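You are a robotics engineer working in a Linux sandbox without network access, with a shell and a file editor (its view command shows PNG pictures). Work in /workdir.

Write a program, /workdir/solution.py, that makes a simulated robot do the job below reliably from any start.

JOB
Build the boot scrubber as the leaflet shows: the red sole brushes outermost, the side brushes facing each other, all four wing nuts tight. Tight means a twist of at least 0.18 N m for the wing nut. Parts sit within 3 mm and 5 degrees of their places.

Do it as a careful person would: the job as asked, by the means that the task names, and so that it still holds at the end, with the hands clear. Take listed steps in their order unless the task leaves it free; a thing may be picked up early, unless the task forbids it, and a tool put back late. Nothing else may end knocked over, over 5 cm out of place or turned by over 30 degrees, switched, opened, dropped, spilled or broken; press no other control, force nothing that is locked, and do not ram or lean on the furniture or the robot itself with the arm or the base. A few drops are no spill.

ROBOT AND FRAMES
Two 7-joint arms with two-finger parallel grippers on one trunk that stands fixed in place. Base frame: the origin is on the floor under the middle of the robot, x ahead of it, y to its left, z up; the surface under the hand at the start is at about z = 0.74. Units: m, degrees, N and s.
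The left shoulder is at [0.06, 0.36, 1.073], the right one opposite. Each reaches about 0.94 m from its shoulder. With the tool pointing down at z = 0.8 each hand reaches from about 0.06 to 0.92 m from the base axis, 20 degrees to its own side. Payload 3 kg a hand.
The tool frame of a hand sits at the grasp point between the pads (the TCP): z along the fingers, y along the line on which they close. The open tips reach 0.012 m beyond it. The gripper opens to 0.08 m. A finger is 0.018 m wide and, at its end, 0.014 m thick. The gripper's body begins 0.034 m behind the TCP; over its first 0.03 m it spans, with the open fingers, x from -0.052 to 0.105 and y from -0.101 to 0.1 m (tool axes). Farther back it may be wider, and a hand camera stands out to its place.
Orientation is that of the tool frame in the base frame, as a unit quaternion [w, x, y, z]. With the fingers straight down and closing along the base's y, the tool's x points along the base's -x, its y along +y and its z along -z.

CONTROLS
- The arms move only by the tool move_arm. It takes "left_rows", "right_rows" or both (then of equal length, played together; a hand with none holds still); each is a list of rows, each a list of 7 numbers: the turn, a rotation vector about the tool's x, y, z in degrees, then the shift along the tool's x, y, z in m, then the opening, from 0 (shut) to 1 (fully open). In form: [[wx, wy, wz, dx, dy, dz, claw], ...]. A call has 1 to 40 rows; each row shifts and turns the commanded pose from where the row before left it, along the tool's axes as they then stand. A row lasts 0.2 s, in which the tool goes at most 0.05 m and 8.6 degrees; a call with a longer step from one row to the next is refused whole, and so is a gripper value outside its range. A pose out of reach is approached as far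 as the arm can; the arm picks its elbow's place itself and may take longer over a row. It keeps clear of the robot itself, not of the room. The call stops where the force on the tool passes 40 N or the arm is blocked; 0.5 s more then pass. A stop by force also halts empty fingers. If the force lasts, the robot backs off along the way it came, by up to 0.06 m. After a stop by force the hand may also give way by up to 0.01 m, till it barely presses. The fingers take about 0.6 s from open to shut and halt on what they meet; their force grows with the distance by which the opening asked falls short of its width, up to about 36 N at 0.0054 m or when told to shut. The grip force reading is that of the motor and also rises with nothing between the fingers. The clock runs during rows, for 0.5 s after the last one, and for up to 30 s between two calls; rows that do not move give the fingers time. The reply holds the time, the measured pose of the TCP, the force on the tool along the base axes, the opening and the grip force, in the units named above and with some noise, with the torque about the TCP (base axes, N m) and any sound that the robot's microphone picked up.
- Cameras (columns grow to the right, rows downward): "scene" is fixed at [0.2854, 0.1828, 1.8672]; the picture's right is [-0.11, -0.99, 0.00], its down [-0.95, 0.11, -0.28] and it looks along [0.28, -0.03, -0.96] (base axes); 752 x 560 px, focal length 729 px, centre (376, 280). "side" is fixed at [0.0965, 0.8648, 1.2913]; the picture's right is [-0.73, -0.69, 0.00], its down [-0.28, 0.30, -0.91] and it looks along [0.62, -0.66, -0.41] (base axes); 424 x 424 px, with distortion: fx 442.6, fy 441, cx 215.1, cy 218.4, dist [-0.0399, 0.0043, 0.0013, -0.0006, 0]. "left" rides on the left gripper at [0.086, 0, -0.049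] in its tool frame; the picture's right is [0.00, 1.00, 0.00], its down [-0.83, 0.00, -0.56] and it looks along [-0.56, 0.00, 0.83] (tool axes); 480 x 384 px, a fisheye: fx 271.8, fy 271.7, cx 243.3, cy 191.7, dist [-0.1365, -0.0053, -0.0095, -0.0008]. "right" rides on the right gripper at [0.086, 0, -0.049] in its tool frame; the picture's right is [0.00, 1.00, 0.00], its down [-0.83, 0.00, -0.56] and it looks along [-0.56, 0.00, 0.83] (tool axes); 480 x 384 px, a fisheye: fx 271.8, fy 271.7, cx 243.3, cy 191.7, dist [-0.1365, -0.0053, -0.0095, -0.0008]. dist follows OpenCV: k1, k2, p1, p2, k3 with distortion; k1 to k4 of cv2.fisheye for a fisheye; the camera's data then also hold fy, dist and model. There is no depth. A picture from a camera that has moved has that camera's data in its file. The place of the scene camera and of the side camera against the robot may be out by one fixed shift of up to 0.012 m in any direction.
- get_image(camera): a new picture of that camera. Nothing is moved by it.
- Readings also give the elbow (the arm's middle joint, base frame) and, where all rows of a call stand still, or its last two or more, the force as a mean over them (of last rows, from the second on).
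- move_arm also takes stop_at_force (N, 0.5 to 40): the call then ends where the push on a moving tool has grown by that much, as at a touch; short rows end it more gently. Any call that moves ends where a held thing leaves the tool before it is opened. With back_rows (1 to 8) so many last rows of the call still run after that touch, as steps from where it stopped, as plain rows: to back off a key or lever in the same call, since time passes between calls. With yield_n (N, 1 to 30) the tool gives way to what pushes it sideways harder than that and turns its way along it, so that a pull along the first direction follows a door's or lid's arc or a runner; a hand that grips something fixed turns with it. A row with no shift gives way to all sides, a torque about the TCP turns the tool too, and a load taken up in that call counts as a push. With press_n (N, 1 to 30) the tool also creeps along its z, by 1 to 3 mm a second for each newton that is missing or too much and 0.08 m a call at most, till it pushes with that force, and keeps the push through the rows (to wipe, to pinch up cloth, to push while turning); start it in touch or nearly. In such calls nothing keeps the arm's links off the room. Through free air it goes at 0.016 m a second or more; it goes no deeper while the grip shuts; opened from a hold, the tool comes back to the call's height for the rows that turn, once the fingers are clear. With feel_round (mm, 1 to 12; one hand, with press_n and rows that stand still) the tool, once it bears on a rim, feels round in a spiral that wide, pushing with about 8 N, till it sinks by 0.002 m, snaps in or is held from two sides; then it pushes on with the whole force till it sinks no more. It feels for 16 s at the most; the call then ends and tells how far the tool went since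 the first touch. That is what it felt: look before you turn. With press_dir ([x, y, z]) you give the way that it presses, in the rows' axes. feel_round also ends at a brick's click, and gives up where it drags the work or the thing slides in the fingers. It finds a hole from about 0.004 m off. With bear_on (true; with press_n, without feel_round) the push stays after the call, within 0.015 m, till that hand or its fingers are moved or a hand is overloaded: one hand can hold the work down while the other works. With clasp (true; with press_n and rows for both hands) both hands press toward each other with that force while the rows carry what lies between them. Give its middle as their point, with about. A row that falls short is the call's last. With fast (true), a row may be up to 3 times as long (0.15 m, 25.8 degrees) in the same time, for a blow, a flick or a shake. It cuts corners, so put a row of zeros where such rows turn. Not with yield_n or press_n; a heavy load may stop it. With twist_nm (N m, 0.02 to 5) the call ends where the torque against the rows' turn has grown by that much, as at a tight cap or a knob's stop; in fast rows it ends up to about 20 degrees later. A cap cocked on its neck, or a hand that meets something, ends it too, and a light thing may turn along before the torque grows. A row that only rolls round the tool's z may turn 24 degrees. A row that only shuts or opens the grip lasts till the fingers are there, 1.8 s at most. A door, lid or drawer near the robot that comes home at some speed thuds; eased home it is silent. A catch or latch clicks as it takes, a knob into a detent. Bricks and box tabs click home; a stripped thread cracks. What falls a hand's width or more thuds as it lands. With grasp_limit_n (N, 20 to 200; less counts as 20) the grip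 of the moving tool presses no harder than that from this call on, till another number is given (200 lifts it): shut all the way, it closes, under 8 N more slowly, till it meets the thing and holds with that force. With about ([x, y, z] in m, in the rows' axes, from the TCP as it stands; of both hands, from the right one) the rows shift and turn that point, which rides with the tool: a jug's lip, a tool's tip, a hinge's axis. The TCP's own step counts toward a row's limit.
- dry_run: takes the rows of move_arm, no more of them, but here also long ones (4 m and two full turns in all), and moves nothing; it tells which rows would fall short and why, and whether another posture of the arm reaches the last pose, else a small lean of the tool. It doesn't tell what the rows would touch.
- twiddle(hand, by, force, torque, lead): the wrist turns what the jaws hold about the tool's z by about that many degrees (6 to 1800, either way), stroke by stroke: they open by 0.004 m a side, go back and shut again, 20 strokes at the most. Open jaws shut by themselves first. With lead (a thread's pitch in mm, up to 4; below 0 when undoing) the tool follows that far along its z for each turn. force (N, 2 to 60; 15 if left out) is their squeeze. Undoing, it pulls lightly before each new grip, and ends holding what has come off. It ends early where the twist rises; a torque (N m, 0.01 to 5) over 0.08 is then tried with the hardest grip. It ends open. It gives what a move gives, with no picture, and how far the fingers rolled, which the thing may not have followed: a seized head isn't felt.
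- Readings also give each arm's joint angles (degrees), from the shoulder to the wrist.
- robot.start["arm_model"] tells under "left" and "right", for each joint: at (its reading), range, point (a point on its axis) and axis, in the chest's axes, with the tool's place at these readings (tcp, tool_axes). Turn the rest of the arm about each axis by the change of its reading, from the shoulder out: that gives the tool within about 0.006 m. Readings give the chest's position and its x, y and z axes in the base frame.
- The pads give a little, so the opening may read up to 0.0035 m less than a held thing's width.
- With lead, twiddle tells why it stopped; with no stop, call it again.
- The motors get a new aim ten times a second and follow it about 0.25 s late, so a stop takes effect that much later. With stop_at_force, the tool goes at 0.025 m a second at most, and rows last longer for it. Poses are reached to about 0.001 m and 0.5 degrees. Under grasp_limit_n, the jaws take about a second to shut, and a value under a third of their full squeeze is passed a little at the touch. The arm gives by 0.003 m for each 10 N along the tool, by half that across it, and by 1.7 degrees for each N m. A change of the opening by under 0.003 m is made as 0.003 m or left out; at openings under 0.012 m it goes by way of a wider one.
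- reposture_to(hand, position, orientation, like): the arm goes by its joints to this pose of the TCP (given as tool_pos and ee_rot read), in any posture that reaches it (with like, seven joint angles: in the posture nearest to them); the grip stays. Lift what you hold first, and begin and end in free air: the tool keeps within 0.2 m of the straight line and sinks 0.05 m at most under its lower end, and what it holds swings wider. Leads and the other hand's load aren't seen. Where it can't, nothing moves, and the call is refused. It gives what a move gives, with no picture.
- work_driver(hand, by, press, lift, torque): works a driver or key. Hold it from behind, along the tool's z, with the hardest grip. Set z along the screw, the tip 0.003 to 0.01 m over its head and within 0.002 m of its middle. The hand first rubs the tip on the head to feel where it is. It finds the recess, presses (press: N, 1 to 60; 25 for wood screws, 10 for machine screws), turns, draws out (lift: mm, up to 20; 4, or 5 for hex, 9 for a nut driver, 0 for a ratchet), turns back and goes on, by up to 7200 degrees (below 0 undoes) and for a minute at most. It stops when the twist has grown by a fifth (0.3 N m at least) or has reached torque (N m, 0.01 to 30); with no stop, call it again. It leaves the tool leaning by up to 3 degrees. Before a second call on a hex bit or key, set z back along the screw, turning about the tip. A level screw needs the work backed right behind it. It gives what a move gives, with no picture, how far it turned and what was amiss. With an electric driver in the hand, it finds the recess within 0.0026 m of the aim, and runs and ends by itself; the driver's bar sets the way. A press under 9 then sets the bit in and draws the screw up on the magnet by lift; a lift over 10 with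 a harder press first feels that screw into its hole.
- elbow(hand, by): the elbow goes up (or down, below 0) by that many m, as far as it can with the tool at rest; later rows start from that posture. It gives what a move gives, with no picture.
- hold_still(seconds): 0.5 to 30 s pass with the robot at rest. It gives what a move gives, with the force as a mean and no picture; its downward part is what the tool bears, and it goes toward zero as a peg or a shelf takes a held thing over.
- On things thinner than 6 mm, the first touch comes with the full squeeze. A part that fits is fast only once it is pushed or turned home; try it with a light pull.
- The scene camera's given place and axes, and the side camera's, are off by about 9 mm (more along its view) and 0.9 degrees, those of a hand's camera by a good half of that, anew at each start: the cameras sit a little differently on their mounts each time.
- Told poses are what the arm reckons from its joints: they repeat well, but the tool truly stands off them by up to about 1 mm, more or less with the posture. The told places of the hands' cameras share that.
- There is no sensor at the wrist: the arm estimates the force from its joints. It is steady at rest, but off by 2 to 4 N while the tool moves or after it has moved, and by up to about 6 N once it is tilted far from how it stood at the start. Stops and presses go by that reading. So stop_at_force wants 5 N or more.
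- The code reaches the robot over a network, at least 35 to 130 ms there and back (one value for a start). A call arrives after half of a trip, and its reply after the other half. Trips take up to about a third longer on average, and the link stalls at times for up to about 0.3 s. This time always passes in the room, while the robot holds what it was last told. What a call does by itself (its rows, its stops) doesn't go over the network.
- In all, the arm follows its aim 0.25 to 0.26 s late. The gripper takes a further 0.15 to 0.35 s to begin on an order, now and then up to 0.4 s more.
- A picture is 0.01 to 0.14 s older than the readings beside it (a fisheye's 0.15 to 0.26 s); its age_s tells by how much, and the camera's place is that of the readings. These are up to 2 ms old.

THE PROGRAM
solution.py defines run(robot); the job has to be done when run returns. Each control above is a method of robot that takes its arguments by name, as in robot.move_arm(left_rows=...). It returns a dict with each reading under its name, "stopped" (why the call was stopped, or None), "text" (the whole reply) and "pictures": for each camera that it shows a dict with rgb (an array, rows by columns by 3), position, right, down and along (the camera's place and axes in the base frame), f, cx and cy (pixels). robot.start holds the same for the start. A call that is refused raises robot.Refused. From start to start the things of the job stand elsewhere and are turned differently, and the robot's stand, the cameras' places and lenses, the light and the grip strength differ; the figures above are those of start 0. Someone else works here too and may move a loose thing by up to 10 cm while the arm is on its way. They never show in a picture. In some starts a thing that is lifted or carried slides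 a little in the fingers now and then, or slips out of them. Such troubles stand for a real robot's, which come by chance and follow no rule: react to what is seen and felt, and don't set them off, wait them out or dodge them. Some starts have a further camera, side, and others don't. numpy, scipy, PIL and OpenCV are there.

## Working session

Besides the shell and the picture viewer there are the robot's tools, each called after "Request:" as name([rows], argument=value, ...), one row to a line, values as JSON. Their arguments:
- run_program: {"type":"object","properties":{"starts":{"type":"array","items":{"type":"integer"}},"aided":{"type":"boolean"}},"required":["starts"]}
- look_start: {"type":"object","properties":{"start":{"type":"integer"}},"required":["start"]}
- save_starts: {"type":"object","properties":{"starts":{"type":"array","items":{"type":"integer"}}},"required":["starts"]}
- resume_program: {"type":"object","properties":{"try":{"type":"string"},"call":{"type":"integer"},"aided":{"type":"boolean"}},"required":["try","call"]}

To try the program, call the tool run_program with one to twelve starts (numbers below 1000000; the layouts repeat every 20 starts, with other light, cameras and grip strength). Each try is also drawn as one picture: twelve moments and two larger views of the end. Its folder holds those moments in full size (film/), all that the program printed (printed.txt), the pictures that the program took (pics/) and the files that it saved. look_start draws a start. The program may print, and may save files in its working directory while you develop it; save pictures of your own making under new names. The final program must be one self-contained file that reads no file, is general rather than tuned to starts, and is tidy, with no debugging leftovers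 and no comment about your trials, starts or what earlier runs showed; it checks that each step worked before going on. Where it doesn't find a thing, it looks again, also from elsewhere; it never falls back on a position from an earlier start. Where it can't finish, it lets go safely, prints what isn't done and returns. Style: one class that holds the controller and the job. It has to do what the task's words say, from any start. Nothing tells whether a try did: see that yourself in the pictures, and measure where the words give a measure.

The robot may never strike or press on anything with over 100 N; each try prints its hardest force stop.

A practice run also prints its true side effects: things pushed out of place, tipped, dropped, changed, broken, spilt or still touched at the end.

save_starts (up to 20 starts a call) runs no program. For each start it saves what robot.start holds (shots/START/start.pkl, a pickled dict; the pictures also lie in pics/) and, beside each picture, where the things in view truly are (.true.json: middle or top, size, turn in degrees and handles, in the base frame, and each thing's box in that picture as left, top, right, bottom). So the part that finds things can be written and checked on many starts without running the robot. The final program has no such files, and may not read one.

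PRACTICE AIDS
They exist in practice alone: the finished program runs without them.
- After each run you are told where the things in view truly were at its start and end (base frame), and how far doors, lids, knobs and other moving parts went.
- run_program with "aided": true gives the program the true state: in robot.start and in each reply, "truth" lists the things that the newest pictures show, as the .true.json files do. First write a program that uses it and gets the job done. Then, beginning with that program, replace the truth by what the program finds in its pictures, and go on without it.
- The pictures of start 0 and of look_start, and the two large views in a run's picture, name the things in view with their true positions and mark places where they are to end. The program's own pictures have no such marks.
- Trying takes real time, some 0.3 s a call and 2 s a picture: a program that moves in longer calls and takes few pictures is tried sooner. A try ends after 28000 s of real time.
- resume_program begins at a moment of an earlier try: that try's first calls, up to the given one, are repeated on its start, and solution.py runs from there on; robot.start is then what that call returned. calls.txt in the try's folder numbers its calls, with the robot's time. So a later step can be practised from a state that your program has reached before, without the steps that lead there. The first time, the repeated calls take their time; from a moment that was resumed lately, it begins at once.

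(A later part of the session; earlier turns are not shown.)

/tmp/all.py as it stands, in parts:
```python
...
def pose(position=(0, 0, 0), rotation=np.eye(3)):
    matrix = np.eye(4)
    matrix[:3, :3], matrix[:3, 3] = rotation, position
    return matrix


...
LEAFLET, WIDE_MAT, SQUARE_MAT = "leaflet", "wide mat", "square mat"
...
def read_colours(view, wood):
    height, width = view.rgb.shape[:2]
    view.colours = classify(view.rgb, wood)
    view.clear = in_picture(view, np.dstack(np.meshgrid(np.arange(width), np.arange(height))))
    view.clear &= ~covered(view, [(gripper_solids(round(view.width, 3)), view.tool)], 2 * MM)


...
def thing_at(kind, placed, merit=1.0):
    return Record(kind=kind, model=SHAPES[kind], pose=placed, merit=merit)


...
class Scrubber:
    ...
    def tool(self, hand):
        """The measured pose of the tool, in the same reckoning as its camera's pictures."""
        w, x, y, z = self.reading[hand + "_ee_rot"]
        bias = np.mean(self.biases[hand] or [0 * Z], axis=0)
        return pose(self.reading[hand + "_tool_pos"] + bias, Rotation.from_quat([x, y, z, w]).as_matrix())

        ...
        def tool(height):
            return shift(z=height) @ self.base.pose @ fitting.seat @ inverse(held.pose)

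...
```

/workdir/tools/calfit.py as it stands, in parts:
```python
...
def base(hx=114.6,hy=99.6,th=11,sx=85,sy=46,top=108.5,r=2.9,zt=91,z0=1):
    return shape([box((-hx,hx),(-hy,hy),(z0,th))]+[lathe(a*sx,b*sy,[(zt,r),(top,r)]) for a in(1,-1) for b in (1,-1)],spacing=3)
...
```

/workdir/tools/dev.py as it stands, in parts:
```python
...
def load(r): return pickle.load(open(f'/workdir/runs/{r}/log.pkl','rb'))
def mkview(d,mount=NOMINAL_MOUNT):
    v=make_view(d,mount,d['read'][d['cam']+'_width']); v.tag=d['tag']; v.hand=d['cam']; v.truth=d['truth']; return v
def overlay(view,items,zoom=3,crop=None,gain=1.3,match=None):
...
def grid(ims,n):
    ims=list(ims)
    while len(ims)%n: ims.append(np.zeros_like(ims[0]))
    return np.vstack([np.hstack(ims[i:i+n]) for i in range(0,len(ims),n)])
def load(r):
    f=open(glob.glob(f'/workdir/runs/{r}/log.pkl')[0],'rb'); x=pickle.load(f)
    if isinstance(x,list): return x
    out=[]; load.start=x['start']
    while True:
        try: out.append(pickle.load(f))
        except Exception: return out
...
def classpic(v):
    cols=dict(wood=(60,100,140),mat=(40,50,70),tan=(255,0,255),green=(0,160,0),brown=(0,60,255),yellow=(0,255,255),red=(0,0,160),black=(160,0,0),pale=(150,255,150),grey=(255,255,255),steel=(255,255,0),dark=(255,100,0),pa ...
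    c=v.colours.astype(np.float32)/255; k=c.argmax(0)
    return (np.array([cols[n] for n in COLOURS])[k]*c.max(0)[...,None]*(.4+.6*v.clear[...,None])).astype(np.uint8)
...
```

```bash
cd /workdir; cat src/a_geom.py src/b_models.py
```

```text
"""Builds the boot scrubber shown on the leaflet with a two-armed robot.

Every part is found with the hand cameras: colours propose it, and the edges of its known shape
fix its pose. Grips are chosen by checking reach and clearance against a model of the table.
"""
from functools import lru_cache
from itertools import product
from types import SimpleNamespace as Record

import cv2
import numpy as np
from scipy.spatial import ConvexHull
from scipy.spatial.transform import Rotation

MM = 0.001
TABLE = 0.740
X, Y, Z = np.eye(3)
HANDS = ("left", "right")


# ---------------------------------------------------------------- poses (4 x 4 matrices)

def pose(position=(0, 0, 0), rotation=np.eye(3)):
    matrix = np.eye(4)
    matrix[:3, :3], matrix[:3, 3] = rotation, position
    return matrix


def shift(x=0.0, y=0.0, z=0.0):
    return pose((x, y, z))


def turn(axis, degrees):
    return pose(rotation=Rotation.from_rotvec(np.radians(degrees) * np.asarray(axis, float)).as_matrix())


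def nudge(step):
    """The pose of a step (a shift, then a rotation vector in radians), or of each of a stack of steps."""
    step = np.array(step, float)
    matrix = np.broadcast_to(np.eye(4), step.shape[:-1] + (4, 4)).copy()
    matrix[..., :3, :3], matrix[..., :3, 3] = Rotation.from_rotvec(step[..., 3:]).as_matrix(), step[..., :3]
    return matrix


def inverse(matrix):
    return pose(-matrix[:3, :3].T @ matrix[:3, 3], matrix[:3, :3].T)


def apply(matrix, points):
    """Points moved by a pose, or by each of a stack of poses."""
    offset = matrix[..., :3, 3]
    return points @ np.swapaxes(matrix[..., :3, :3], -1, -2) + (offset if matrix.ndim == 2 else offset[:, None])


def unit(vector):
    return vector / (np.linalg.norm(vector, axis=-1, keepdims=True) + 1e-12)


def rotation_vector(a, b):
    """The turn from pose a to pose b about a's axes, in degrees."""
    return Rotation.from_matrix(a[:3, :3].T @ b[:3, :3]).as_rotvec(degrees=True)


def distance(a, b):
    return float(np.linalg.norm(a[:3, 3] - b[:3, 3]))


def angle(a, b):
    return float(np.linalg.norm(rotation_vector(a, b)))


def angle_between(u, v):
    return float(np.degrees(np.arccos(np.clip(unit(u) @ unit(v), -1, 1))))


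def heading(vector):
    return float(np.degrees(np.arctan2(vector[1], vector[0])))


DOWN = turn(Y, 180)


# ---------------------------------------------------------------- shapes: unions of convex solids

def solid(corners, material="", edges=True):
    """The convex hull of corners given in mm."""
    corners = np.asarray(corners, float) * MM
    hull = ConvexHull(corners)
    planes = np.unique(hull.equations.round(7), axis=0)
    return Record(corners=corners, hull=hull, normals=planes[:, :3], offsets=planes[:, 3],
                  material=material, edges=edges, middle=corners.mean(0),
                  radius=np.linalg.norm(corners - corners.mean(0), axis=1).max())


def box(xs, ys, zs, material="", edges=True):
    return solid(list(product(xs, ys, zs)), material, edges)


def circle(x, y, z, radius, count=24):
    a = np.arange(count) * 2 * np.pi / count
    return np.column_stack([x + radius * np.cos(a), y + radius * np.sin(a), np.full(count, z)])


def lathe(x, y, profile, material="", edges=True):
    """A round solid about an upright axis; the profile lists (z, radius)."""
    return solid(np.vstack([circle(x, y, z, radius) for z, radius in profile]), material, edges)


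def depth_in(body, points):
    """How far points lie outside a solid (negative inside); too small only near its corners."""
    return (points @ body.normals.T + body.offsets).max(-1)


def edge_rows(solids, spacing):
    """Rows of point, tangent, the normals of both faces, whether the edge is a rounded one, and its solid."""
    rows = []
    for index, body in enumerate(solids):
        hull = body.hull
        for face, (corners, neighbours) in enumerate(zip(hull.simplices, hull.neighbors)):
            for k, other in enumerate(neighbours):
                n1, n2 = hull.equations[face, :3], hull.equations[other, :3]
                if other < face or n1 @ n2 > 0.9999 or not body.edges:
                    continue
                a, b = body.corners[np.delete(corners, k)]
                count = max(1, round(np.linalg.norm(b - a) / (spacing * MM)))
                rows += [[*(a + t * (b - a)), *unit(b - a), *n1, *n2, n1 @ n2 > 0.9, index] for t in (np.arange(count) + 0.5) / count]
    return exposed(solids, np.array(rows))


def face_rows(solids, count):
    """Rows like those of edges, for about that many points spread evenly over the faces."""
    triangles = np.vstack([body.corners[body.hull.simplices] for body in solids])
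    normals = np.vstack([body.hull.equations[:, :3] for body in solids])
    owners = np.concatenate([[index] * len(body.hull.simplices) for index, body in enumerate(solids)])
    areas = np.cumsum(np.linalg.norm(np.cross(triangles[:, 1] - triangles[:, 0], triangles[:, 2] - triangles[:, 0]), axis=1))
    which = np.searchsorted(areas, (np.arange(count) + 0.5) / count * areas[-1])
    u, v = (np.arange(count) * [[0.7548777], [0.5698403]] + 0.5) % 1
    points = (np.column_stack([1 - u ** 0.5, u ** 0.5 * v, u ** 0.5 * (1 - v)])[..., None] * triangles[which]).sum(1)
    return exposed(solids, np.column_stack([points, normals[which], normals[which], normals[which], np.zeros(count), owners[which]]))


def exposed(solids, rows):
    lifted = rows[:, :3] + 0.1 * MM * (rows[:, 6:9] + rows[:, 9:12])
    return rows[np.all([depth_in(body, lifted) > 0 for body in solids], axis=0)]


def shape(solids, holes=(), spacing=3.0, rests=(), symmetries=(), fittings=()):
    """A thing's solids with points on their edges and faces.

    Holes are (x, y, z, radius, +1 on top or -1 below), rests are the attitudes in which it can lie, symmetries are
    the turns about its middle that leave it the same, and fittings are solids that count only as obstacles.
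    """
    edges, faces = edge_rows(solids, spacing), face_rows(solids, 160)
    rim = edges[np.random.default_rng(0).permutation(len(edges))[:120]]
    rim[:, :3] += unit(rim[:, 6:9] + rim[:, 9:12]) * (spacing + 1) * MM
    patches = np.vstack([faces, rim])
    patches = patches[[bool(solids[int(index)].material) for index in patches[:, 13]]]
    for x, y, z, radius, side in holes:
        edges = np.vstack([edges] + [[*((np.array([x, y, z]) + radius * point) * MM), *np.cross(Z, point), *(side * Z), *(side * Z), 0, -1]
                                     for point in circle(0, 0, 0, 1, 16)])
    corners = np.vstack([body.corners for body in solids])
    middle = (corners.min(0) + corners.max(0)) / 2
    return Record(solids=solids, obstacles=[*solids, *fittings], corners=corners, middle=middle, size=np.ptp(corners, axis=0),
                  points=edges[:, :3], tangents=edges[:, 3:6], faces=(edges[:, 6:9], edges[:, 9:12]), rounded=edges[:, 12] > 0,
                  patches=patches.astype(np.float32), materials=[solids[int(index)].material for index in patches[:, 13]],
                  rests=[np.eye(4), *rests], symmetries=[pose(middle) @ s @ pose(-middle) for s in (np.eye(4), *symmetries)])


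def hidden_by(solids, eye, points, margin=0.0):
    """Which points cannot be seen from the eye; all in the frame of the solids."""
    hidden = np.zeros(len(points), bool)
    rays = points - eye
    lengths = np.linalg.norm(rays, axis=1)
    rays = rays / lengths[:, None]
    for body in solids:
        to_body = body.middle - eye
        near = np.flatnonzero(to_body @ to_body - (rays @ to_body) ** 2 < (body.radius + 2 * abs(margin)) ** 2)
        if len(near) == 0:
            continue
        slope = rays[near] @ body.normals.T
        slope[np.abs(slope) < 1e-9] = 1e-9
        crossing = (margin - body.offsets - body.normals @ eye) / slope
        enter = np.where(slope < 0, crossing, 0).max(1)
        leave = np.where(slope > 0, crossing, np.inf).min(1)
        hidden[near] |= (enter < leave) & (enter < lengths[near] - 0.5 * MM)
    return hidden


# ---------------------------------------------------------------- the robot's hand

NOMINAL_MOUNT = pose((0.086, 0, -0.049)) @ turn(Y, -34.2) @ turn(Z, 90)
LENS_RADIUS = 238
OPENING = 0.08
FINGER_TIP = 12 * MM
ARM_LENGTH, WRIST_BACK, WRIST_ASIDE = 0.7194, 0.207, 0.088
WRIST_MIDDLE = {"left": -45, "right": 45}
WRIST_RANGE = 164

HAND_SOLIDS = [
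    solid([(x, y, z) for z, half in ((-34, 20), (-45, 22), (-105, 24)) for x in (-half, half) for y in (-103, 103)]),
    box((-52, -20), (-16, 16), (-86, -44)),
    solid([(x, y, z) for x, z in ((68, -60), (89, -46), (112, -70), (90, -86)) for y in (-13, 13)]),
    solid([(x, y, z) for x, z in ((20, -92), (20, -105), (80, -68), (85, -81)) for y in (-7, 7)]),
    lathe(0, 0, [(-85, 33), (-105, 47), (-260, 55)]),
    solid(np.vstack([circle(x, y, z, 25, 8) for x, y in ((0, 0), (-48, -48), (-48, 48), (48, 48), (48, -48)) for z in (-105, -155)])),
]


def finger_solids(width, tip=FINGER_TIP / MM, pad=7.0):
    gap = width / MM / 2
    knuckle = ((9.5, 7.5, -pad), (9.5, 15, -pad), (10.5, 17.5, -23), (10.5, 26, -23))
    return [body for s in (1, -1) for body in (
        box((-9, 9), (s * gap, s * (gap + 14)), (-pad, tip)),
        solid([(a * x, s * (gap + y), z) for x, y, z in knuckle for a in (1, -1)]),
        box((-10.5, 10.5), (s * (gap + 11.5), s * (gap + 26)), (-36, -23)))]


@lru_cache(maxsize=None)
def gripper_solids(width):
    """What a hand hides from its own camera."""
    return finger_solids(width, tip=9) + HAND_SOLIDS[:1]


def finger_lines(count=10):
    """Points and tangents along the clear edges of both open fingers."""
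    ends = np.array([(8.7, 49.1, 6.7, 8.8, 49.2, -4.8), (9.7, 40.2, 9.0, 9.7, 48.1, 9.2), (8.8, 54.2, 5.4, 8.8, 54.3, -4.6),
                     (9.7, 56.9, -8.8, 10.1, 65.1, -21.8), (7.0, 47.6, -5.8, -7.0, 48.2, -5.1),
                     (-8.2, 42.1, -5.2, -8.1, 47.7, -5.4), (-9.3, 50.2, -9.8, -9.5, 55.4, -19.2)]).reshape(-1, 2, 3) * MM
    rows = [(*(a + t * (b - a)), *unit(b - a)) for a, b in np.vstack([ends, ends * [1, -1, 1]])
            for t in (np.arange(count) + 0.5) / count]
    return np.hsplit(np.array(rows), 2)


# ---------------------------------------------------------------- the parts, each as it stands in the scrubber

BASE, YELLOW, RED, BAR, SPACER, SIDE, NUT = (
    "base", "yellow sole brush", "red sole brush", "clamp bar", "spacer", "side brush", "wing nut")
LEAFLET, WIDE_MAT, SQUARE_MAT = "leaflet", "wide mat", "square mat"
MAT_TOP = TABLE + 8.7 * MM
STUDS = [(x, y) for x in (85, -85) for y in (46, -46)]
SLOTS = (23, -23, 69, -69)
STUD_TOP, RIB_TOP = 110 * MM, 22 * MM
WING = ((5, 2), (10, 2), (17, 11.5), (16, 17.7), (13, 19), (9, 18), (6.5, 11.3), (5, 9))
HALF_TURNS = [turn(axis, 180) for axis in (X, Y, Z)]
ON_SIDE = turn(X, 90)


def bores(xs, radius, height):
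    return [(x, 0, z, radius, side) for x in xs for z, side in ((0, -1), (height, 1))]


def sole_brush(block, bristles):
    return shape([box((-95, 95), (-13, 13), (0, 14), block), box((-66, 66), (-12, 12), (14, 32), bristles, False)],
                 rests=[ON_SIDE, turn(X, 180)], symmetries=HALF_TURNS[2:])


SHAPES = {
    BASE: shape([box((-114.6, 114.6), (-99.6, 99.6), (1, 11.7), "green")]
                + [lathe(x, y, [(91.7, 2.9), (109, 2.9)]) for x, y in STUDS]
                + [lathe(x, y, [(11.7, 3), (91.7, 3)], edges=False) for x, y in STUDS], symmetries=HALF_TURNS[2:],
                fittings=[box((-115, 115), (-100, 100), (0, 14))] + [lathe(x, y, [(14, 4), (110, 4)], "shade") for x, y in STUDS]
                + [box((s * 50, s * 65), (y + t * 14, y + t * 17), (14, 22)) for y in SLOTS for s in (1, -1) for t in (1, -1)]
                + [box((s * 96, s * 100), (y - 9, y + 9), (14, 22)) for y in SLOTS for s in (1, -1)]),
    YELLOW: sole_brush("yellow", "pale"),
    RED: sole_brush("red", "black"),
    BAR: shape([box((-85, 85), (-12.2, 12.2), (0, 10), "grey")], bores((46, -46), 3.3, 10), rests=[ON_SIDE], symmetries=HALF_TURNS),
    SPACER: shape([lathe(0, 0, [(0, 8.8), (22, 8.8)], "dark")], bores((0,), 3.2, 22), 2, [ON_SIDE], HALF_TURNS[:1]),
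    SIDE: shape([box((-85, 85), (-12.2, 12.2), (0, 36), "tan"), box((-79, 79), (12.2, 40), (3, 33), "brown", False)],
                bores((46, -46), 3.4, 36), rests=[ON_SIDE, turn(X, -90)], symmetries=HALF_TURNS[1:2]),
    NUT: shape([lathe(0, 0, [(0, 7.1), (11.5, 7.1)], "steel")]
               + [solid([(s * x, y, z) for x, z in WING for y in (1.5, -1.5)], "steel") for s in (1, -1)],
               bores((0,), 2.9, 11.5), 2, [ON_SIDE, turn(X, 135), turn(X, 180), turn(Y, 45)], HALF_TURNS[2:]),
    LEAFLET: shape([solid([(x + back, y, z) for x, z in ((2, 3), (112, 194)) for y in (-210, 210) for back in (0, 1)], "paper")], spacing=8,
                   fittings=[solid([(x, y, z) for x, z in ((-2, 0), (-2, 5), (157, 280), (300, 0)) for y in (-214, 214)], "shade")]),
    WIDE_MAT: shape([box((-131, 131), (-142, 142), (0, 8.7), "mat")], spacing=8, symmetries=HALF_TURNS[2:]),
    SQUARE_MAT: shape([box((-136, 136), (-135, 135), (0, 8.7), "mat")], spacing=8, symmetries=HALF_TURNS[2:]),
}

# The leaflet's steps in their order: where each kind of part sits on the base.
PLACES = {
    YELLOW: [shift(0, y * MM, 14 * MM) for y in SLOTS[:2]],
    RED: [shift(0, y * MM, 14 * MM) for y in SLOTS[2:]],
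    BAR: [shift(side * 85 * MM, 0, 28 * MM) @ turn(Z, 90) for side in (1, -1)],
    SPACER: [shift(x * MM, y * MM, 38 * MM) for x, y in STUDS],
    SIDE: [shift(side * 85 * MM, 0, 60 * MM) @ turn(Z, side * 90) for side in (1, -1)],
    NUT: [shift(x * MM, y * MM, 96 * MM) for x, y in STUDS],
}
```

```bash
cd /workdir; cat src/c_vision.py src/d_find.py
```

```text
# ---------------------------------------------------------------- pictures

EDGE_CONTRAST = 0.05


def project(view, points):
    """Pixels of points in the camera's frame."""
    radius = np.hypot(points[..., 0], points[..., 1]) + 1e-12
    theta = np.arctan2(radius, points[..., 2])
    t2, k = np.minimum(theta, 1.15) ** 2, view.dist
    scale = theta * (1 + t2 * (k[0] + t2 * (k[1] + t2 * (k[2] + t2 * k[3])))) / radius
    return points[..., :2] * scale[..., None] * view.focal + view.centre


def in_picture(view, pixels, border=3):
    height, width = view.rgb.shape[:2]
    return ((np.linalg.norm(pixels - view.centre, axis=-1) < LENS_RADIUS - border) & (pixels[..., 1] > border)
            & (pixels[..., 1] < height - 1 - border) & (pixels[..., 0] > border) & (pixels[..., 0] < width - 1 - border))


def sample(image, pixels):
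    """The image's values at an array of pixels with two leading dimensions."""
    pixels = pixels.astype(np.float32)
    return cv2.remap(image, pixels[..., 0], pixels[..., 1], cv2.INTER_LINEAR, borderMode=cv2.BORDER_REPLICATE)


def gradient_of(rgb):
    """The image's slopes to the right and downward, relative to its brightness."""
    smooth = cv2.GaussianBlur(rgb.astype(np.float32), (0, 0), 0.7)
    level = cv2.GaussianBlur(smooth.mean(2), (0, 0), 3)[..., None] + 25
    return [cv2.Scharr(smooth, -1, dx, 1 - dx, scale=1 / 32) / level for dx in (1, 0)]


def make_view(picture, mount, width):
    """A hand camera's picture with the tool's pose, the camera's true pose and the image's gradients."""
    axes = Rotation.from_matrix(np.column_stack([picture[k] for k in ("right", "down", "along")])).as_matrix()
    tool = pose(picture["position"], axes) @ inverse(NOMINAL_MOUNT)
    return Record(rgb=picture["rgb"], gradient=gradient_of(picture["rgb"]), tool=tool, camera=tool @ mount, width=width, held=[],
                  focal=np.float32([picture["f"], picture["fy"]]), centre=np.float32([picture["cx"], picture["cy"]]),
                  dist=np.float32(picture["dist"]))


def unhidden(view, points, blockers=()):
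    """Which points of the base frame lie in the picture, clear of the hand, of what it holds and of the blockers."""
    seen = in_picture(view, project(view, apply(inverse(view.camera), points)))
    for solids, where in [(gripper_solids(round(view.width, 3)), view.tool), *view.held, *blockers]:
        into = inverse(where)
        seen[seen] = ~hidden_by(solids, apply(into, view.camera[:3, 3]), apply(into, points[seen]), 0.8 * MM)
    return seen


def visible_edges(view, model, placed, blockers=()):
    """The points and tangents, in the camera's frame, of those edges of a placed model that a view shows."""
    local = inverse(view.camera) @ placed
    eye = inverse(local)[:3, 3]
    sight = unit(eye - model.points)
    f1, f2 = ((sight * normals).sum(1) for normals in model.faces)
    index = np.flatnonzero(np.where(model.rounded, f1 * f2 < 0, np.maximum(f1, f2) > 0.08))
    index = index[unhidden(view, apply(placed, model.points[index]), blockers)]
    index = index[~hidden_by(model.solids, eye, model.points[index], -0.05 * MM)]
    return apply(local, model.points[index]), model.tangents[index] @ local[:3, :3].T


def pixels_and_normals(view, points, tangents):
    pixels = project(view, points)
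    along = project(view, points + 0.1 * MM * tangents) - pixels
    return pixels, unit(along[:, ::-1] * [1, -1])


def edge_strength(view, pixels, normals):
    """The contrast across an edge at pixels (points by places by 2), less half of that along it."""
    gx, gy = (sample(g, pixels) for g in view.gradient)
    nx, ny = normals[:, 0, None, None], normals[:, 1, None, None]
    across = np.linalg.norm(gx * nx + gy * ny, axis=-1)
    return np.maximum(across - 0.5 * np.linalg.norm(gx * ny - gy * nx, axis=-1), 0)


def match_edges(view, points, tangents, reach):
    """For each edge point: the offset to the image's edge (pixels), its weight, and its slope with the point."""
    pixels, normals = pixels_and_normals(view, points, tangents)
    offsets = np.arange(-2 * reach - 1, 2 * reach + 1.1, 0.5)
    strength = edge_strength(view, pixels[:, None] + offsets[:, None] * normals[:, None], normals)
    before, here, after = strength[:, :-2], strength[:, 1:-1], strength[:, 2:]
    merit = here / (here + EDGE_CONTRAST) * np.exp(-0.5 * (offsets[1:-1] / reach) ** 2) * (here > before) * (here >= after)
    best = (np.arange(len(points)), merit.argmax(1))
    fine = 0.25 * (after[best] - before[best]) / np.maximum(2 * here[best] - before[best] - after[best], 1e-9)
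    weight = here[best] ** 2 / (here[best] ** 2 + EDGE_CONTRAST ** 2) * (merit[best] > 0)
    slope = np.column_stack([((project(view, points + 1e-5 * axis) - pixels) * normals).sum(1) / 1e-5 for axis in np.eye(3)])
    return offsets[1:-1][best[1]] + np.clip(fine, -0.25, 0.25), weight, slope


def edge_equations(view, points, tangents, reach, pivot):
    """Rows of offset, weight, slopes with a step of the thing about the pivot, and slopes with one of the camera."""
    if len(points) == 0:
        return np.zeros((0, 14))
    offset, weight, slope = match_edges(view, points, tangents, reach)
    outside = slope @ view.camera[:3, :3].T
    return np.column_stack([offset, weight, outside, np.cross(apply(view.camera, points) - pivot, outside),
                            -slope, np.cross(slope, points)])


def solve_robustly(jacobian, offset, weight, stiffness, strain, scale):
    """The step that explains the offsets, held back by springs that are already strained."""
    step = np.zeros(jacobian.shape[1])
    for width in (3 * scale, 1.5 * scale, scale, scale):
        w = weight / (1 + ((offset - jacobian @ step) / width) ** 2) ** 2
        normal = jacobian.T @ (jacobian * w[:, None]) + stiffness
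        step = np.linalg.solve(normal, jacobian.T @ (w * offset) - stiffness @ strain)
    return step


def springs(shifts, turns, frame=np.eye(4)):
    """The stiffness that lets a pose give by so many mm and degrees along and about the axes of a frame."""
    axes = np.kron(np.eye(2), frame[:3, :3])
    return axes * np.concatenate([np.multiply(shifts, MM), np.radians(turns)]) ** -2.0 @ axes.T


def stepped(placed, step, pivot):
    return pose(pivot) @ nudge(step) @ pose(-pivot) @ placed


def refine(views, model, placed, stiffness, reaches=(3, 2, 1), blockers=()):
    """The pose near the given one at which the model's edges lie on those in the views."""
    strain = np.zeros(6)
    for reach in reaches:
        pivot = apply(placed, model.middle)
        rows = np.vstack([edge_equations(view, *visible_edges(view, model, placed, blockers), reach, pivot) for view in views])
        step = solve_robustly(rows[:, 2:8], rows[:, 0], rows[:, 1], stiffness, strain, max(0.6, reach / 2.5))
        placed, strain = stepped(placed, step, pivot), strain + step
    return placed


def slid(views, model, placed, way, span, blockers=()):
    """The pose shifted along a way, by up to the span, to where the model's edges meet the most contrast."""
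    shifts, merit = np.linspace(-span, span, 41)[:, None] * way, np.zeros(41)
    for view in views:
        points, tangents = visible_edges(view, model, placed, blockers)
        if len(points):
            pixels = project(view, points[:, None] + shifts @ view.camera[:3, :3])
            strength = edge_strength(view, pixels, pixels_and_normals(view, points, tangents)[1])
            merit += (strength / (strength + EDGE_CONTRAST)).sum(0)
    return pose(shifts[merit.argmax()] * merit.any()) @ placed


def mount_from_fingers(view):
    """A first guess at the camera's true place, from where its picture shows the open fingers."""
    points, tangents = finger_lines(5)
    points, tangents = apply(inverse(NOMINAL_MOUNT), points), tangents @ NOMINAL_MOUNT[:3, :3]
    across = np.arange(-12, 12.1, 0.8)
    shifts = np.array(list(product(across, across, np.arange(-24, 24.1, 1.5)))) * MM
    normals = pixels_and_normals(view, points, tangents)[1]
    merit = np.concatenate([np.sqrt(edge_strength(view, project(view, points[:, None] - part), normals)).mean(0)
                            for part in np.array_split(shifts, 8)])
    return NOMINAL_MOUNT @ pose(shifts[merit.argmax()])


def calibrate(views, fingers, mount, base):
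    """The camera's mount and the base's pose that fit both the views of the base and the view of the fingers."""
    stiffness = np.diag(np.concatenate([np.diag(springs((20, 20, 0.5), (0.05, 0.05, 10))), np.diag(springs([5] * 3, [0.5] * 3))]))
    strain = np.zeros(12)
    for reach in (6, 4, 3, 2, 1.5, 1, 1):
        rows = []
        for view in views:
            view.camera = view.tool @ mount
            rows.append(edge_equations(view, *visible_edges(view, SHAPES["base"], base), reach, base[:3, 3]))
        points, tangents = finger_lines()
        own = edge_equations(fingers, apply(inverse(mount), points), tangents @ mount[:3, :3], min(reach, 2), base[:3, 3])
        rows = np.vstack([*rows, own * np.repeat([1, 3, 0, 1], [1, 1, 6, 6])])
        step = solve_robustly(rows[:, 2:], rows[:, 0], rows[:, 1], stiffness, strain, max(0.6, reach / 2.5))
        base, mount, strain = stepped(base, step[:6], base[:3, 3]), mount @ nudge(step[6:]), strain + step
    return mount, base


# ---------------------------------------------------------------- finding things by their colours

# Middle and spread of red against green, blue against green and brightness, as logarithms relative to the table's wood.
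COLOURS = {
    "wood": (0.0, 0.005, -0.1, 0.04, 0.035, 0.35), "mat": (-0.02, 0.14, -0.5, 0.04, 0.045, 0.3),
    "tan": (-0.01, -0.09, 0.0, 0.04, 0.045, 0.35), "green": (-0.66, 0.14, -0.5, 0.14, 0.08, 0.45),
    "brown": (0.07, 0.02, -1.1, 0.06, 0.1, 0.35), "yellow": (-0.01, -1.2, -0.3, 0.09, 0.35, 0.45),
    "red": (0.85, 0.27, -0.6, 0.18, 0.1, 0.4), "black": (0.0, 0.45, -1.8, 0.3, 0.15, 0.35),
    "pale": (-0.18, 0.2, -0.35, 0.06, 0.08, 0.35), "grey": (-0.25, 0.31, 0.15, 0.05, 0.06, 0.35),
    "steel": (-0.23, 0.33, -0.35, 0.06, 0.07, 0.4), "dark": (-0.21, 0.42, -1.1, 0.1, 0.1, 0.33),
    "paper": (-0.22, 0.22, 0.4, 0.05, 0.07, 0.3),
}
CHANNEL = {name: index for index, name in enumerate(COLOURS)}
GROUNDS = ("wood", "mat", "tan", "green")
NEUTRALS = ("black", "pale", "grey", "steel", "dark", "paper", "shade")


def log_colours(rgb):
    red, green, blue = np.log(cv2.GaussianBlur(rgb.astype(np.float32), (0, 0), 0.8) + 6).transpose(2, 0, 1)
    return np.dstack([red - green, blue - green, (red + green + blue) / 3])


def wood_colour(rgb):
    colours = log_colours(rgb).reshape(-1, 3)[::7]
    colours = colours[(np.abs(colours[:, 0] - 0.28) < 0.18) & (np.abs(colours[:, 1] + 0.42) < 0.2)]
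    return np.median(colours[colours[:, 2] > np.median(colours[:, 2])], axis=0)


def classify(rgb, wood):
    """For each material, how surely each pixel shows it rather than what things lie on, from 0 to 255."""
    red, blue, light = (log_colours(rgb) - wood).transpose(2, 0, 1).astype(np.float32)
    features = (red, blue - 0.12 * light, light)
    fits = np.array([1 / (1 + sum(((f - middle) / spread) ** 2 for f, middle, spread in zip(features, row, row[3:])) / 8)
                     for row in COLOURS.values()]) ** 2
    fits = fits * fits * fits
    ground = sum(fits[CHANNEL[name]] for name in GROUNDS)
    totals = np.array([ground if name in GROUNDS else ground + fits[CHANNEL[name]] for name in COLOURS])
    return (255 * fits / (totals + 0.01)).astype(np.uint8)


def covered(view, blockers, margin):
    """The mask of those pixels of a view in which lists of solids, each with its pose, would show."""
    height, width = view.rgb.shape[:2]
    flat = (np.dstack(np.meshgrid(np.arange(1.5, width, 4), np.arange(1.5, height, 4))).reshape(-1, 2) - view.centre) / view.focal
    angles = np.linspace(0, 1.3, 60)
    radii = (project(view, np.column_stack([np.sin(angles), 0 * angles, np.cos(angles)]))[:, 0] - view.centre[0]) / view.focal[0]
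    angles = np.interp(np.linalg.norm(flat, axis=1), radii, angles)[:, None]
    rays = np.hstack([unit(flat) * np.sin(angles), np.cos(angles)])
    mask = np.zeros(len(rays), bool)
    for solids, where in blockers:
        camera = inverse(where) @ view.camera
        mask |= hidden_by(solids, camera[:3, 3], apply(camera, rays), margin)
    return cv2.resize(mask.reshape(height // 4, -1).astype(np.uint8) * 255, (width, height)) > 127


def read_colours(view, wood):
    height, width = view.rgb.shape[:2]
    view.colours = classify(view.rgb, wood)
    view.clear = in_picture(view, np.dstack(np.meshgrid(np.arange(width), np.arange(height))))
    view.clear &= ~covered(view, [(gripper_solids(round(view.width, 3)), view.tool)], 2 * MM)


def without(view, things, materials):
    """The view with the colours taken out that known things would lend to these materials."""
    alike = set(materials) | (set(NEUTRALS) if set(materials) & set(NEUTRALS) else set())
    solids = [([body for body in thing.model.obstacles if body.material in alike], thing.pose) for thing in things]
    return Record(**{**vars(view), "colours": view.colours * ~covered(view, solids, 1.5 * MM)})


def colours_at(view, points, channels):
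    """How surely the view shows points of its frame in those materials, and whether it shows them at all."""
    height, width = view.clear.shape
    pixels = (project(view, points) + 0.5).astype(np.int32)
    index = np.clip(pixels[..., 1], 0, height - 1) * width + np.clip(pixels[..., 0], 0, width - 1)
    return view.colours.take(index + channels * (height * width)) / np.float32(255), view.clear.take(index)


def colour_plan(views, points, material):
    """How surely points are of a material, by the views that see them from nearest and from most nearly above."""
    total, weight = 0, 1e-3
    for view in views:
        rays = points - view.camera[:3, 3]
        value, seen = colours_at(view, rays @ view.camera[:3, :3], CHANNEL[material])
        share = seen * (rays[..., 2] ** 2 / (rays ** 2).sum(-1)) ** 4
        total, weight = total + share * value, weight + share
    return total / weight


def likeness(views, model, poses):
    """For each pose, how well the views show the model's materials on its faces and not around them, from 0 to 1."""
    if len(poses) > 1000:
        return np.concatenate([likeness(views, model, part) for part in np.array_split(poses, len(poses) // 1000 + 1)])
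    points, normals = model.patches[:, :3], (model.patches[:, 6:9], model.patches[:, 9:12])
    around = (normals[0] != normals[1]).any(1)
    channels = np.array([CHANNEL[name] for name in model.materials], np.int32)
    groups = np.column_stack([around] + [(channels == c) & ~around for c in np.unique(channels)]).astype(np.float32)
    total = weight = 0
    for view in views:
        local = (inverse(view.camera) @ poses).astype(np.float32)
        eye = -(local[:, :3, 3, None] * local[:, :3, :3]).sum(1)
        span = np.linalg.norm(eye - model.middle, axis=1, keepdims=True).astype(np.float32)
        f1, f2 = (eye @ n.T - (points * n).sum(1) for n in normals)
        value, seen = colours_at(view, apply(local, points), channels)
        share = np.where(around, f1 * f2 < 0, np.maximum(f1, 0) / span) * seen / span ** 3
        total, weight = total + (share * value) @ groups, weight + share @ groups
    faces = total[:, 1:] / (weight[:, 1:] + 0.05 * weight[:, 1:].sum(1, keepdims=True) + 20)
    return faces.prod(1) ** (1 / faces.shape[1]) * (1 - total[:, 0] / (weight[:, 0] + 1))


def edge_support(views, model, placed, blockers=()):
    """The share of the model's edges that the views show where they should be."""
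    rows = np.vstack([edge_equations(view, *visible_edges(view, model, placed, blockers), 1, placed[:3, 3]) for view in views])
    share = np.linalg.norm(rows[:, 2:5], axis=1) ** 2
    return float(share @ (rows[:, 1] * np.exp(-0.5 * rows[:, 0] ** 2)) / (share.sum() + 1e7))


def tufts(views, placed):
    """How clearly the views show the streaks of bristles where a side brush at this pose would have them."""
    top = 18 + 15 * np.sign(placed[2, 2])
    points, strengths = apply(placed, np.array(list(product(range(-75, 75), (17, 21, 25), [top]))) * MM), [0]
    for view in views:
        local = apply(inverse(view.camera), points[unhidden(view, points)])
        if len(local):
            pixels, normals = pixels_and_normals(view, local, placed[:3, 1] @ view.camera[:3, :3])
            strengths += list(edge_strength(view, pixels[:, None], normals)[:, 0])
    return np.mean(strengths)
```

```bash
cd /workdir; cat src/e_map.py src/f_grips.py
```

```text
# ---------------------------------------------------------------- the table seen from above, one cell to a millimetre

MAP_CORNER, MAP_SIZE = np.float32([0.15, -0.8]), (1000, 1600)


def cells(points):
    """The map's indices under points."""
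    return tuple(np.clip(((points[..., k] - MAP_CORNER[k]) / MM + 0.5).astype(np.int32), 0, MAP_SIZE[k] - 1) for k in (0, 1))


def map_points(heights, step):
    """The points on a height map at every so many cells."""
    x, y = np.meshgrid(*(MAP_CORNER[k] + np.arange(0, MAP_SIZE[k], step, dtype=np.float32) * MM for k in (0, 1)), indexing="ij")
    return np.dstack([x, y, heights[::step, ::step]])


def height_map(things, ground=TABLE):
    heights = np.full(MAP_SIZE, ground, np.float32)
    for thing in things:
        for body in thing.model.obstacles:
            rows, columns = cells(apply(thing.pose, body.corners))
            x, y = (MAP_CORNER[k] + np.arange(c.min(), c.max() + 1) * MM for k, c in enumerate((rows, columns)))
            normals = body.normals @ thing.pose[:3, :3].T
            top, bottom = np.inf, -np.inf
            for (a, b, c), d in zip(normals, body.offsets - normals @ thing.pose[:3, 3]):
                level = -(a * x[:, None] + b * y + d) / (c if abs(c) > 1e-9 else 1e-9)
                top, bottom = (np.minimum(top, level), bottom) if c >= -1e-9 else (top, np.maximum(bottom, level))
            patch = heights[rows.min():rows.max() + 1, columns.min():columns.max() + 1]
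            np.maximum(patch, np.where(top > bottom, top, 0), out=patch)
    return heights


def widened(image, radius):
    """The image with its high parts grown by so many cells."""
    return cv2.dilate(image, cv2.getStructuringElement(cv2.MORPH_ELLIPSE if radius < 5 else cv2.MORPH_RECT, (2 * radius + 1,) * 2))


def largest_patch(mask):
    _, labels, stats, _ = cv2.connectedComponentsWithStats(mask.astype(np.uint8))
    return (labels == 1 + stats[1:, cv2.CC_STAT_AREA].argmax()) if len(stats) > 1 else mask


def full_size(image):
    return cv2.resize(image.astype(np.float32), MAP_SIZE[::-1])


def table_top(views):
    """Which cells lie over the table, away from its rim."""
    wood = sum(colour_plan(views, map_points(height_map([]), 4), name) for name in GROUNDS) > 0.7
    wood = largest_patch(cv2.morphologyEx(wood.astype(np.uint8), cv2.MORPH_OPEN, np.ones((4, 4))))
    top = cv2.fillConvexPoly(np.zeros(wood.shape, np.uint8), cv2.convexHull(cv2.findNonZero(wood.astype(np.uint8))), 1)
    return full_size(cv2.erode(top, np.ones((17, 17)))) > 0.5


def cloth_heights(views, things, table):
    """The table's height with a heap where the cloth lies."""
    views = [without(view, things, ["yellow"]) for view in views]
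    cloth = (colour_plan(views, map_points(height_map([]) + 0.015, 4), "yellow") > 0.5) & table[::4, ::4]
    cloth = largest_patch(cv2.morphologyEx(cloth.astype(np.uint8), cv2.MORPH_CLOSE, np.ones((7, 7))))
    depth = cv2.distanceTransform(cloth.astype(np.uint8), cv2.DIST_L2, 3) * 4 * MM
    return full_size(TABLE + np.minimum(3 * depth, np.minimum(0.02 + depth, 0.06)))


# ---------------------------------------------------------------- searching for poses

def best_views(views, point, count=3):
    def worth(view):
        ray = point - view.camera[:3, 3]
        around = point + 0.03 * np.array([X, -X, Y, -Y, 0 * Z])
        return colours_at(view, apply(inverse(view.camera), around), 0)[1].mean() * ray[2] ** 2 / (ray @ ray) ** 2
    return sorted(views, key=worth, reverse=True)[:count]


def upright_axis(placed):
    """That one of the pose's six axis directions which points most nearly up."""
    axes = np.vstack([placed[:3, :3].T, -placed[:3, :3].T])
    return axes[axes[:, 2].argmax()]


def tipped(model, placed, up):
    """The pose turned about the thing's middle till its most upright axis points this way."""
    now = upright_axis(placed)
    return stepped(placed, [0, 0, 0, *unit(np.cross(now, up)) * np.radians(angle_between(now, up))], apply(placed, model.middle))


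def lowest(model, placed):
    return apply(placed, model.corners)[:, 2].min()


def middle_of(thing):
    return apply(thing.pose, thing.model.middle)


def thing_at(kind, placed, merit=1.0):
    return Record(kind=kind, model=SHAPES[kind], pose=placed, merit=merit)


def judged(views, kind, placed, blockers=(), credit=1.0):
    """A thing at a pose, with a merit from 0 to 1 for how well the views bear it out."""
    model = SHAPES[kind]
    colour, edges = likeness(views, model, placed[None])[0], edge_support(views, model, placed, blockers)
    return Record(kind=kind, model=model, pose=placed, merit=credit * float(np.sqrt(colour * edges)), colour=colour, edges=edges)


def fit_level(views, kind, placed, blockers=(), span=12 * MM):
    """The thing fitted to the views without a change of its height or tilt."""
    model = SHAPES[kind]
    for way in placed[:3, :3].T:
        if abs(way[2]) < 0.7:
            placed = slid(views, model, placed, unit(way * [1, 1, 0]), min(span, np.ptp(apply(placed, model.corners) @ way) / 8), blockers)
    reaches = (8, 5, 3, 2, 1) if len(model.rests) == 1 else (3, 2, 1, 1)
    return judged(views, kind, refine(views, model, placed, springs((6, 6, 0.01), (0.01, 0.01, 10)), reaches, blockers), blockers)


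def fit(views, kind, placed, heights, blockers=()):
    """The best fit near a pose: lying level on what is under it, or else leaning."""
    model = SHAPES[kind]
    level = tipped(model, placed, Z)
    if len(model.rests) == 1:
        level[2, 3] = TABLE
        return max((fit_level(views, kind, level @ turn(Z, yaw), blockers, span) for yaw, span in ((0, 0), (0, 0.015), (90, 0.025))), key=merit_of)
    under = heights[cells(apply(level, model.patches[:, :3]))]
    under = np.sort(np.append(under[under < lowest(model, placed) + 12 * MM], under.min())).round(4)
    floors = np.unique(under[int(0.7 * len(under)):])
    fits = [fit_level(views, kind, shift(z=floor - lowest(model, level)) @ level, blockers) for floor in {floors[0], floors[-1]}]
    if model.size.max() > 0.05:
        along = placed[:3, 0]
        placed = slid(views, model, tipped(model, placed, unit(Z - along[2] * along)), along, 12 * MM, blockers)
        stiffness = springs((4, 4, 3), (0.01, 3, 10), turn(Z, heading(along)))
    else:
        stiffness = springs((4, 4, 3), (10, 10, 10))
    placed = refine(views, model, placed, stiffness, (3, 2, 1, 1), blockers)
    rise = min(np.unique(under) - lowest(model, placed), key=abs)
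    if abs(rise) < 4 * MM or lowest(model, placed) < under[0]:
        placed = refine(views, model, shift(z=rise) @ placed, stiffness + springs((99, 99, 0.01), (99, 99, 99)), (2, 1), blockers)
    best = max(*fits, judged(views, kind, placed, blockers, 0.95 if under[-1] > under[0] else 0.88), key=merit_of)
    if kind == SIDE and abs(best.pose[2, 2]) > 0.7 and tufts(views, best.pose @ turn(Z, 180)) > tufts(views, best.pose):
        return judged(views, kind, refine(views, model, best.pose @ turn(Z, 180), springs((2, 2, 0.01), (0.01, 0.01, 2)), blockers=blockers), blockers)
    return best


def solids_of(things):
    return [(thing.model.solids, thing.pose) for thing in things]


def merit_of(thing):
    return thing.merit


def locate(views, kinds, spots, heights, blockers=()):
    """The best fit of a thing of one of these kinds that lies in any attitude with its middle over one of the spots.

    For each attitude and half of the compass, a swarm of poses closes in on the colours; weak swarms drop out.
    """
    random, swarms = np.random.default_rng(0), []
    for kind in kinds:
        model = SHAPES[kind]
        for rest, yaw in product(model.rests, (0, np.pi)):
            centred = rest @ pose(-model.middle)
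            half = apply(centred, model.corners).max(0)
            steps = np.zeros((150, 6))
            steps[:, :3] = spots[random.integers(len(spots), size=150)] - Z * lowest(model, centred)
            steps[:, 5] = yaw + random.uniform(-np.pi / 2, np.pi / 2, 150)
            spread = np.array([half[0] / 4, half[1] / 3, 3 * MM, 0.08, min(0.08, 3 * MM / half[0]), 0.5 * half[:2].min() / half[:2].max()])
            spread[2:5] *= len(model.rests) > 1
            swarms.append(Record(kind=kind, frames=nudge(steps), centred=centred, spread=spread))
    for scale, keep, share in ((1, 8, 0.2), (1, 6, 0.4), (0.7, 5, 0.5), (0.6, 4, 0.6), (0.4, 3, 0.65), (0.3, 2, 0.7), (0.2, 2, 0.75), (0, 1, 0.8)):
        for swarm in swarms:
            merits = likeness(views, SHAPES[swarm.kind], swarm.frames @ swarm.centred)
            best = swarm.frames[np.argsort(-merits)[:keep]]
            tries = best[random.integers(keep, size=60)] @ nudge(random.normal(size=(60, 6)) * swarm.spread * scale)
            swarm.frames, swarm.merit = np.vstack([best, tries]), merits.max()
        swarms = [swarm for swarm in swarms if swarm.merit >= share * max(map(merit_of, swarms))]
    swarms = sorted(swarms, key=merit_of)[-4:]
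    return max((fit(views, swarm.kind, swarm.frames[0] @ swarm.centred, heights, blockers) for swarm in swarms), key=merit_of)


def search(views, kinds, known, region, wanted, least=0.4):
    """Up to so many things of these kinds, which look alike, that the views show in a region besides the known ones."""
    model, found = SHAPES[kinds[0]], []
    materials = {name for kind in kinds for name in SHAPES[kind].materials}
    heights = height_map(known if len(model.rests) > 1 else [])
    points, region = map_points(heights, 4), region[::4, ::4].copy()
    views, blockers = [without(view, known, materials) for view in views], []
    if "mat" in materials:
        blockers = solids_of(known)
        for view in views:
            view.clear = view.clear & ~covered(view, blockers, 3 * MM)
    size = np.median(model.size) / (4 * MM)
    for _ in range(wanted + 8):
        plan = np.zeros(region.shape, np.float32)
        plan[region] = np.max([colour_plan(views, points[region] + 0.7 * min(model.size) * Z, name) for name in materials], axis=0)
        strength = cv2.GaussianBlur(plan, (0, 0), size / 3)
        if strength.max() < 0.15 or len(found) == wanted:
            break
        peak = points[np.unravel_index(strength.argmax(), strength.shape)]
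        near = np.linalg.norm(points[..., :2] - peak[:2], axis=-1) < 0.55 * model.size.max()
        spots = points[near & (strength > 0.6 * strength.max())]
        thing = locate(best_views(views, peak, 3 if len(model.rests) > 1 else 5), kinds, spots, heights, blockers)
        if thing.merit > least and region[tuple(c // 4 for c in cells(middle_of(thing)))]:
            found.append(thing)
            views = [without(view, [thing], materials) for view in views]
        else:
            region &= ~(near & (strength > 0.4 * strength.max()))
    return found


def sorted_out(views, base, fitted, table, least):
    """The scenery and the loose parts that the views show besides the base and the parts fitted to it."""
    def wanted(kinds):
        return sum(len(PLACES[kind]) for kind in kinds) - sum(thing.kind in kinds for thing in fitted)

    known, long_parts = [base, *fitted], []
    scenery = search(views, [LEAFLET], known, table, 1, 0.3)
    for kind in (RED, YELLOW, BAR, SIDE):
        long_parts += search(views, [kind], known + scenery + long_parts, table, wanted([kind]), 0.3)
    scenery += search(views, [WIDE_MAT, SQUARE_MAT], known + scenery + long_parts, table, 2, 0.3)
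    heights = height_map(known + scenery)
    long_parts = [fit(best_views(views, middle_of(thing)), thing.kind, thing.pose, heights) for thing in long_parts]
    return scenery, long_parts + search(views, [SPACER, NUT], known + scenery + long_parts, table, wanted([SPACER, NUT]), least)


def neighbours(thing, things):
    return [other for other in things if other is not thing and distance(other.pose, thing.pose) < 0.25]


def fit_again(views, thing, others, radius):
    """The thing fitted to close views, in whatever attitude it lies within the radius of where it was."""
    heights = height_map(others)
    points = map_points(heights, 2)
    spots = points[np.linalg.norm(points[..., :2] - middle_of(thing)[:2], axis=-1) < radius]
    views, blockers = [without(view, others, set(thing.model.materials)) for view in views], solids_of(others)
    return max(locate(views, [thing.kind], spots, heights, blockers), fit(views, thing.kind, thing.pose, heights, blockers), key=merit_of)


# ---------------------------------------------------------------- grips, and room for the hand

# Pairs of a choice and its cost: clearance around the hand, how deep on the pads a part sits, and how much wider
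# than the part the fingers open (all in mm).
CLEARANCES = ((7, 0.5), (4, 1.5), (2, 4), (1, 12), (0, np.inf))
DEPTHS = ((11, 0), (8, 0.2), (6, 0.5), (4.4, 1), (3.2, 2), (2.2, 6))
SLACKS = ((16, 0), (10, 1), (6, 3), (4, 6))
GRIP_HEIGHT = {YELLOW: 11, RED: 11, BAR: 7, SPACER: 14, SIDE: 24, NUT: 7.5}


def outline(solids, spacing):
    """Points on the edges of solids and on those of their faces that look along z."""
    faces = face_rows(solids, int(sum(body.hull.area for body in solids) / (spacing * MM) ** 2))
    return np.vstack([faces[faces[:, 8] > 0.3, :3], faces[::8, :3], *(body.corners for body in solids)])


PALM_POINTS = outline(HAND_SOLIDS, 4)


@lru_cache(maxsize=None)
def hand_points(opening, width):
    """Points on the hand with its fingers opened by so many mm, and on the way of their tips to another width."""
    fingers = finger_solids(opening * MM)
    tips = [(x, side * y, FINGER_TIP / MM) for x in np.linspace(-9, 9, 7) for side in (1, -1)
            for y in np.linspace(width / 2 + 0.5, opening / 2 + 14, 9)]
    return np.vstack([PALM_POINTS, edge_rows(fingers, 3)[:, :3], *(body.corners for body in fingers), np.array(tips) * MM])


def room_maps(heights):
    return [(widened(heights, radius), cost) for radius, cost in CLEARANCES]


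def crowding(maps, points):
    """The cost of how near points come to what stands on the table."""
    cost = 0
    for heights, price in maps:
        points = points[points[:, 2] < heights[cells(points)] + 2 * MM]
        if len(points) == 0:
            break
        cost = price
    return cost


def is_long(kind):
    return SHAPES[kind].size[0] > 0.1


def upright(thing):
    """That one of the thing's equivalent poses in which it stands most nearly upright."""
    return max((thing.pose @ symmetry for symmetry in thing.model.symmetries), key=lambda placed: round(placed[2, 2], 3))


def tilt_of(thing):
    return angle_between(upright(thing)[:3, 2], Z)


def hold_on(kind, up, closing, along=0.0, pitch=0.0, depth=11.0):
    """The tool's pose in a part's frame when it comes from one side of the part and closes along a direction."""
    contact = SHAPES[kind].middle.copy()
    if kind == NUT and abs(closing[2]) < 0.5:
        contact[2] = (13 if abs(closing[0]) > 0.5 else GRIP_HEIGHT[NUT]) * MM
    elif up[2] > 0.9:
        contact[2] = GRIP_HEIGHT[kind] * MM
    elif abs(closing[2]) > 0.5 and kind != NUT:
        contact += 5.7 * MM * up
    down = unit(closing * (up @ closing) - up)
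    aside = max(0, 9 - depth) * np.clip(pitch / 35, -1, 1) * MM
    return (pose(contact, np.column_stack([np.cross(closing, down), closing, down])) @ shift(x=along) @ turn(Y, pitch)
            @ shift(aside, 0, depth * MM - FINGER_TIP))


def grips(thing):
    """The ways to take hold of a thing, the plainest first. The fingers may come rolled, and then turn it straight."""
    placed, long = upright(thing), is_long(thing.kind)
    up = placed[:3, :3].T @ (upright_axis(placed) if upright_axis(placed)[2] > 0.9 else Z)
    closings = [side * axis for axis in np.eye(3) for side in (1, -1) if abs(axis @ up) < 0.45 and thing.model.size @ axis < 0.07]
    if thing.kind == SPACER and up[2] > 0.9:
        closings = list(circle(0, 0, 0, 1))
    alongs = [(step * 14 * MM, abs(step)) for step in range(-4, 5)] if long else [(0, 0)]
    pitches = [(pitch, abs(pitch) / 10) for pitch in (0, 12, -12, 24, -24) + (() if long else (36, 42))]
    rolls = [(roll, abs(roll)) for roll in ((0, 7, -7, 14, -14) if long else (0,))]
    for choices in sorted(product(alongs, pitches, DEPTHS, rolls), key=lambda choices: sum(cost for _, cost in choices)):
        (along, pitch, depth, roll), costs = zip(*choices)
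        for closing in closings:
            hold = hold_on(thing.kind, up, closing, along, pitch, depth)
            yield Record(held=thing_at(thing.kind, inverse(hold)), tool=placed @ hold @ turn(X, roll), cost=sum(costs),
                         width=round(np.ptp(thing.model.corners @ closing) / MM))


def landing(held, width):
    """The cost and the pose, over the origin of the table's top, with which the tool best sets a held part down."""
    options = []
    for pitch in range(-30, 49, 6):
        tool = turn(Y, pitch) @ DOWN
        part = thing_at(held.kind, tool @ held.pose)
        tilt, bottom = tilt_of(part), lowest(part.model, part.pose)
        fall = max(0, bottom + 2.5 * MM - apply(tool, hand_points(width, width))[:, 2].min())
        askew = angle_between(upright_axis(part.pose), Z) * (5 if is_long(held.kind) else 1)
        cost = 20 * round(tilt / 90) + (askew / 10) ** 2 + fall / MM + abs(pitch) / 30
        options.append((cost, pose([*-middle_of(part)[:2], fall - bottom]) @ tool))
    return min(options, key=lambda option: option[0])


def can_pass_over(held):
    """Whether a long part is held level and far enough towards one end for the other hand to take the other."""
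    return is_long(held.kind) and abs(held.pose[0, 0]) > 0.995 and middle_of(held)[0] < -40 * MM


def is_at(thing, seat):
    """Whether a part is where a pose would have it, as nearly as pictures tell."""
    if is_long(thing.kind):
        return any(distance(thing.pose @ symmetry, seat) < 3 * MM and angle(thing.pose @ symmetry, seat) < 4 for symmetry in thing.model.symmetries)
    offset = (inverse(seat) @ upright(thing))[:3, 3]
    return np.hypot(*offset[:2]) < 3 * MM and -3 * MM < offset[2] < (8 if thing.kind == NUT else 3) * MM and tilt_of(thing) < 12


def gap_between(thing, other):
    """About how far apart two things lie."""
    points = apply(inverse(other.pose) @ thing.pose, np.vstack([thing.model.points, thing.model.corners]))
    return min(depth_in(body, points).min() for body in other.model.solids)
```

```bash
cd /workdir; cat >> tools/dev.py <<'E'

def states(r):
    f=open(f'/workdir/runs/{r}/states.pkl','rb'); out=[]
    while True:
        try: out.append(pickle.load(f))
        except Exception: return out
def state_at(S,call):
    s=[x for x in S if x['call']<=call][-1]; mk=lambda t:t and thing_at(t['kind'],t['pose'],t['merit'])
    o=Record(**s); o.base=mk(s['base']); o.scenery=list(map(mk,s['scenery'])); o.loose=list(map(mk,s['loose'])); o.held={h:mk(t) for h,t in s['held'].items()}
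    o.fitted=[Record(**p) for p in s['fitted']]
    o.assembly=[o.base]+[thing_at(p.kind,o.base.pose@p.pose) for p in o.fitted] if o.base else []
    o.things=o.assembly+o.scenery+o.loose
    return o
def view_at(L,k,s):
    d=L[k]; v=mkview(d,s.mount[d['cam']]); read_colours(v,s.wood[d['cam']]); v.call=d['call']
    if s.held[d['cam']]: v.held=[(s.held[d['cam']].model.solids,v.tool@s.held[d['cam']].pose)]
    return v
def pics(run,ks,zoom=1,cls=True):
    L=load(run); S=states(run); ims=[]
    for k in ks:
        s=state_at(S,L[k]['call']); v=view_at(L,k,s)
        items=[(t.model,t.pose) for t in s.things if t.kind not in (LEAFLET,)]+[(t.model,v.tool@t.pose) for t in [s.held[v.hand]] if t]
        ims.append(overlay(v,items,zoom,gain=1.0))
        if cls: ims.append(cv2.resize(classpic(v),None,fx=zoom,fy=zoom))
    return ims
E
cat > /tmp/a.py <<'E'
exec(open('/workdir/tools/dev.py').read())
ims=pics('012_start0',[20,74])+pics('012_start2',[30])+pics('012_start11',[26])
cv2.imwrite('/workdir/v/a.png',grid(ims,4))
E
python /tmp/a.py
```

```text
(no output)
```

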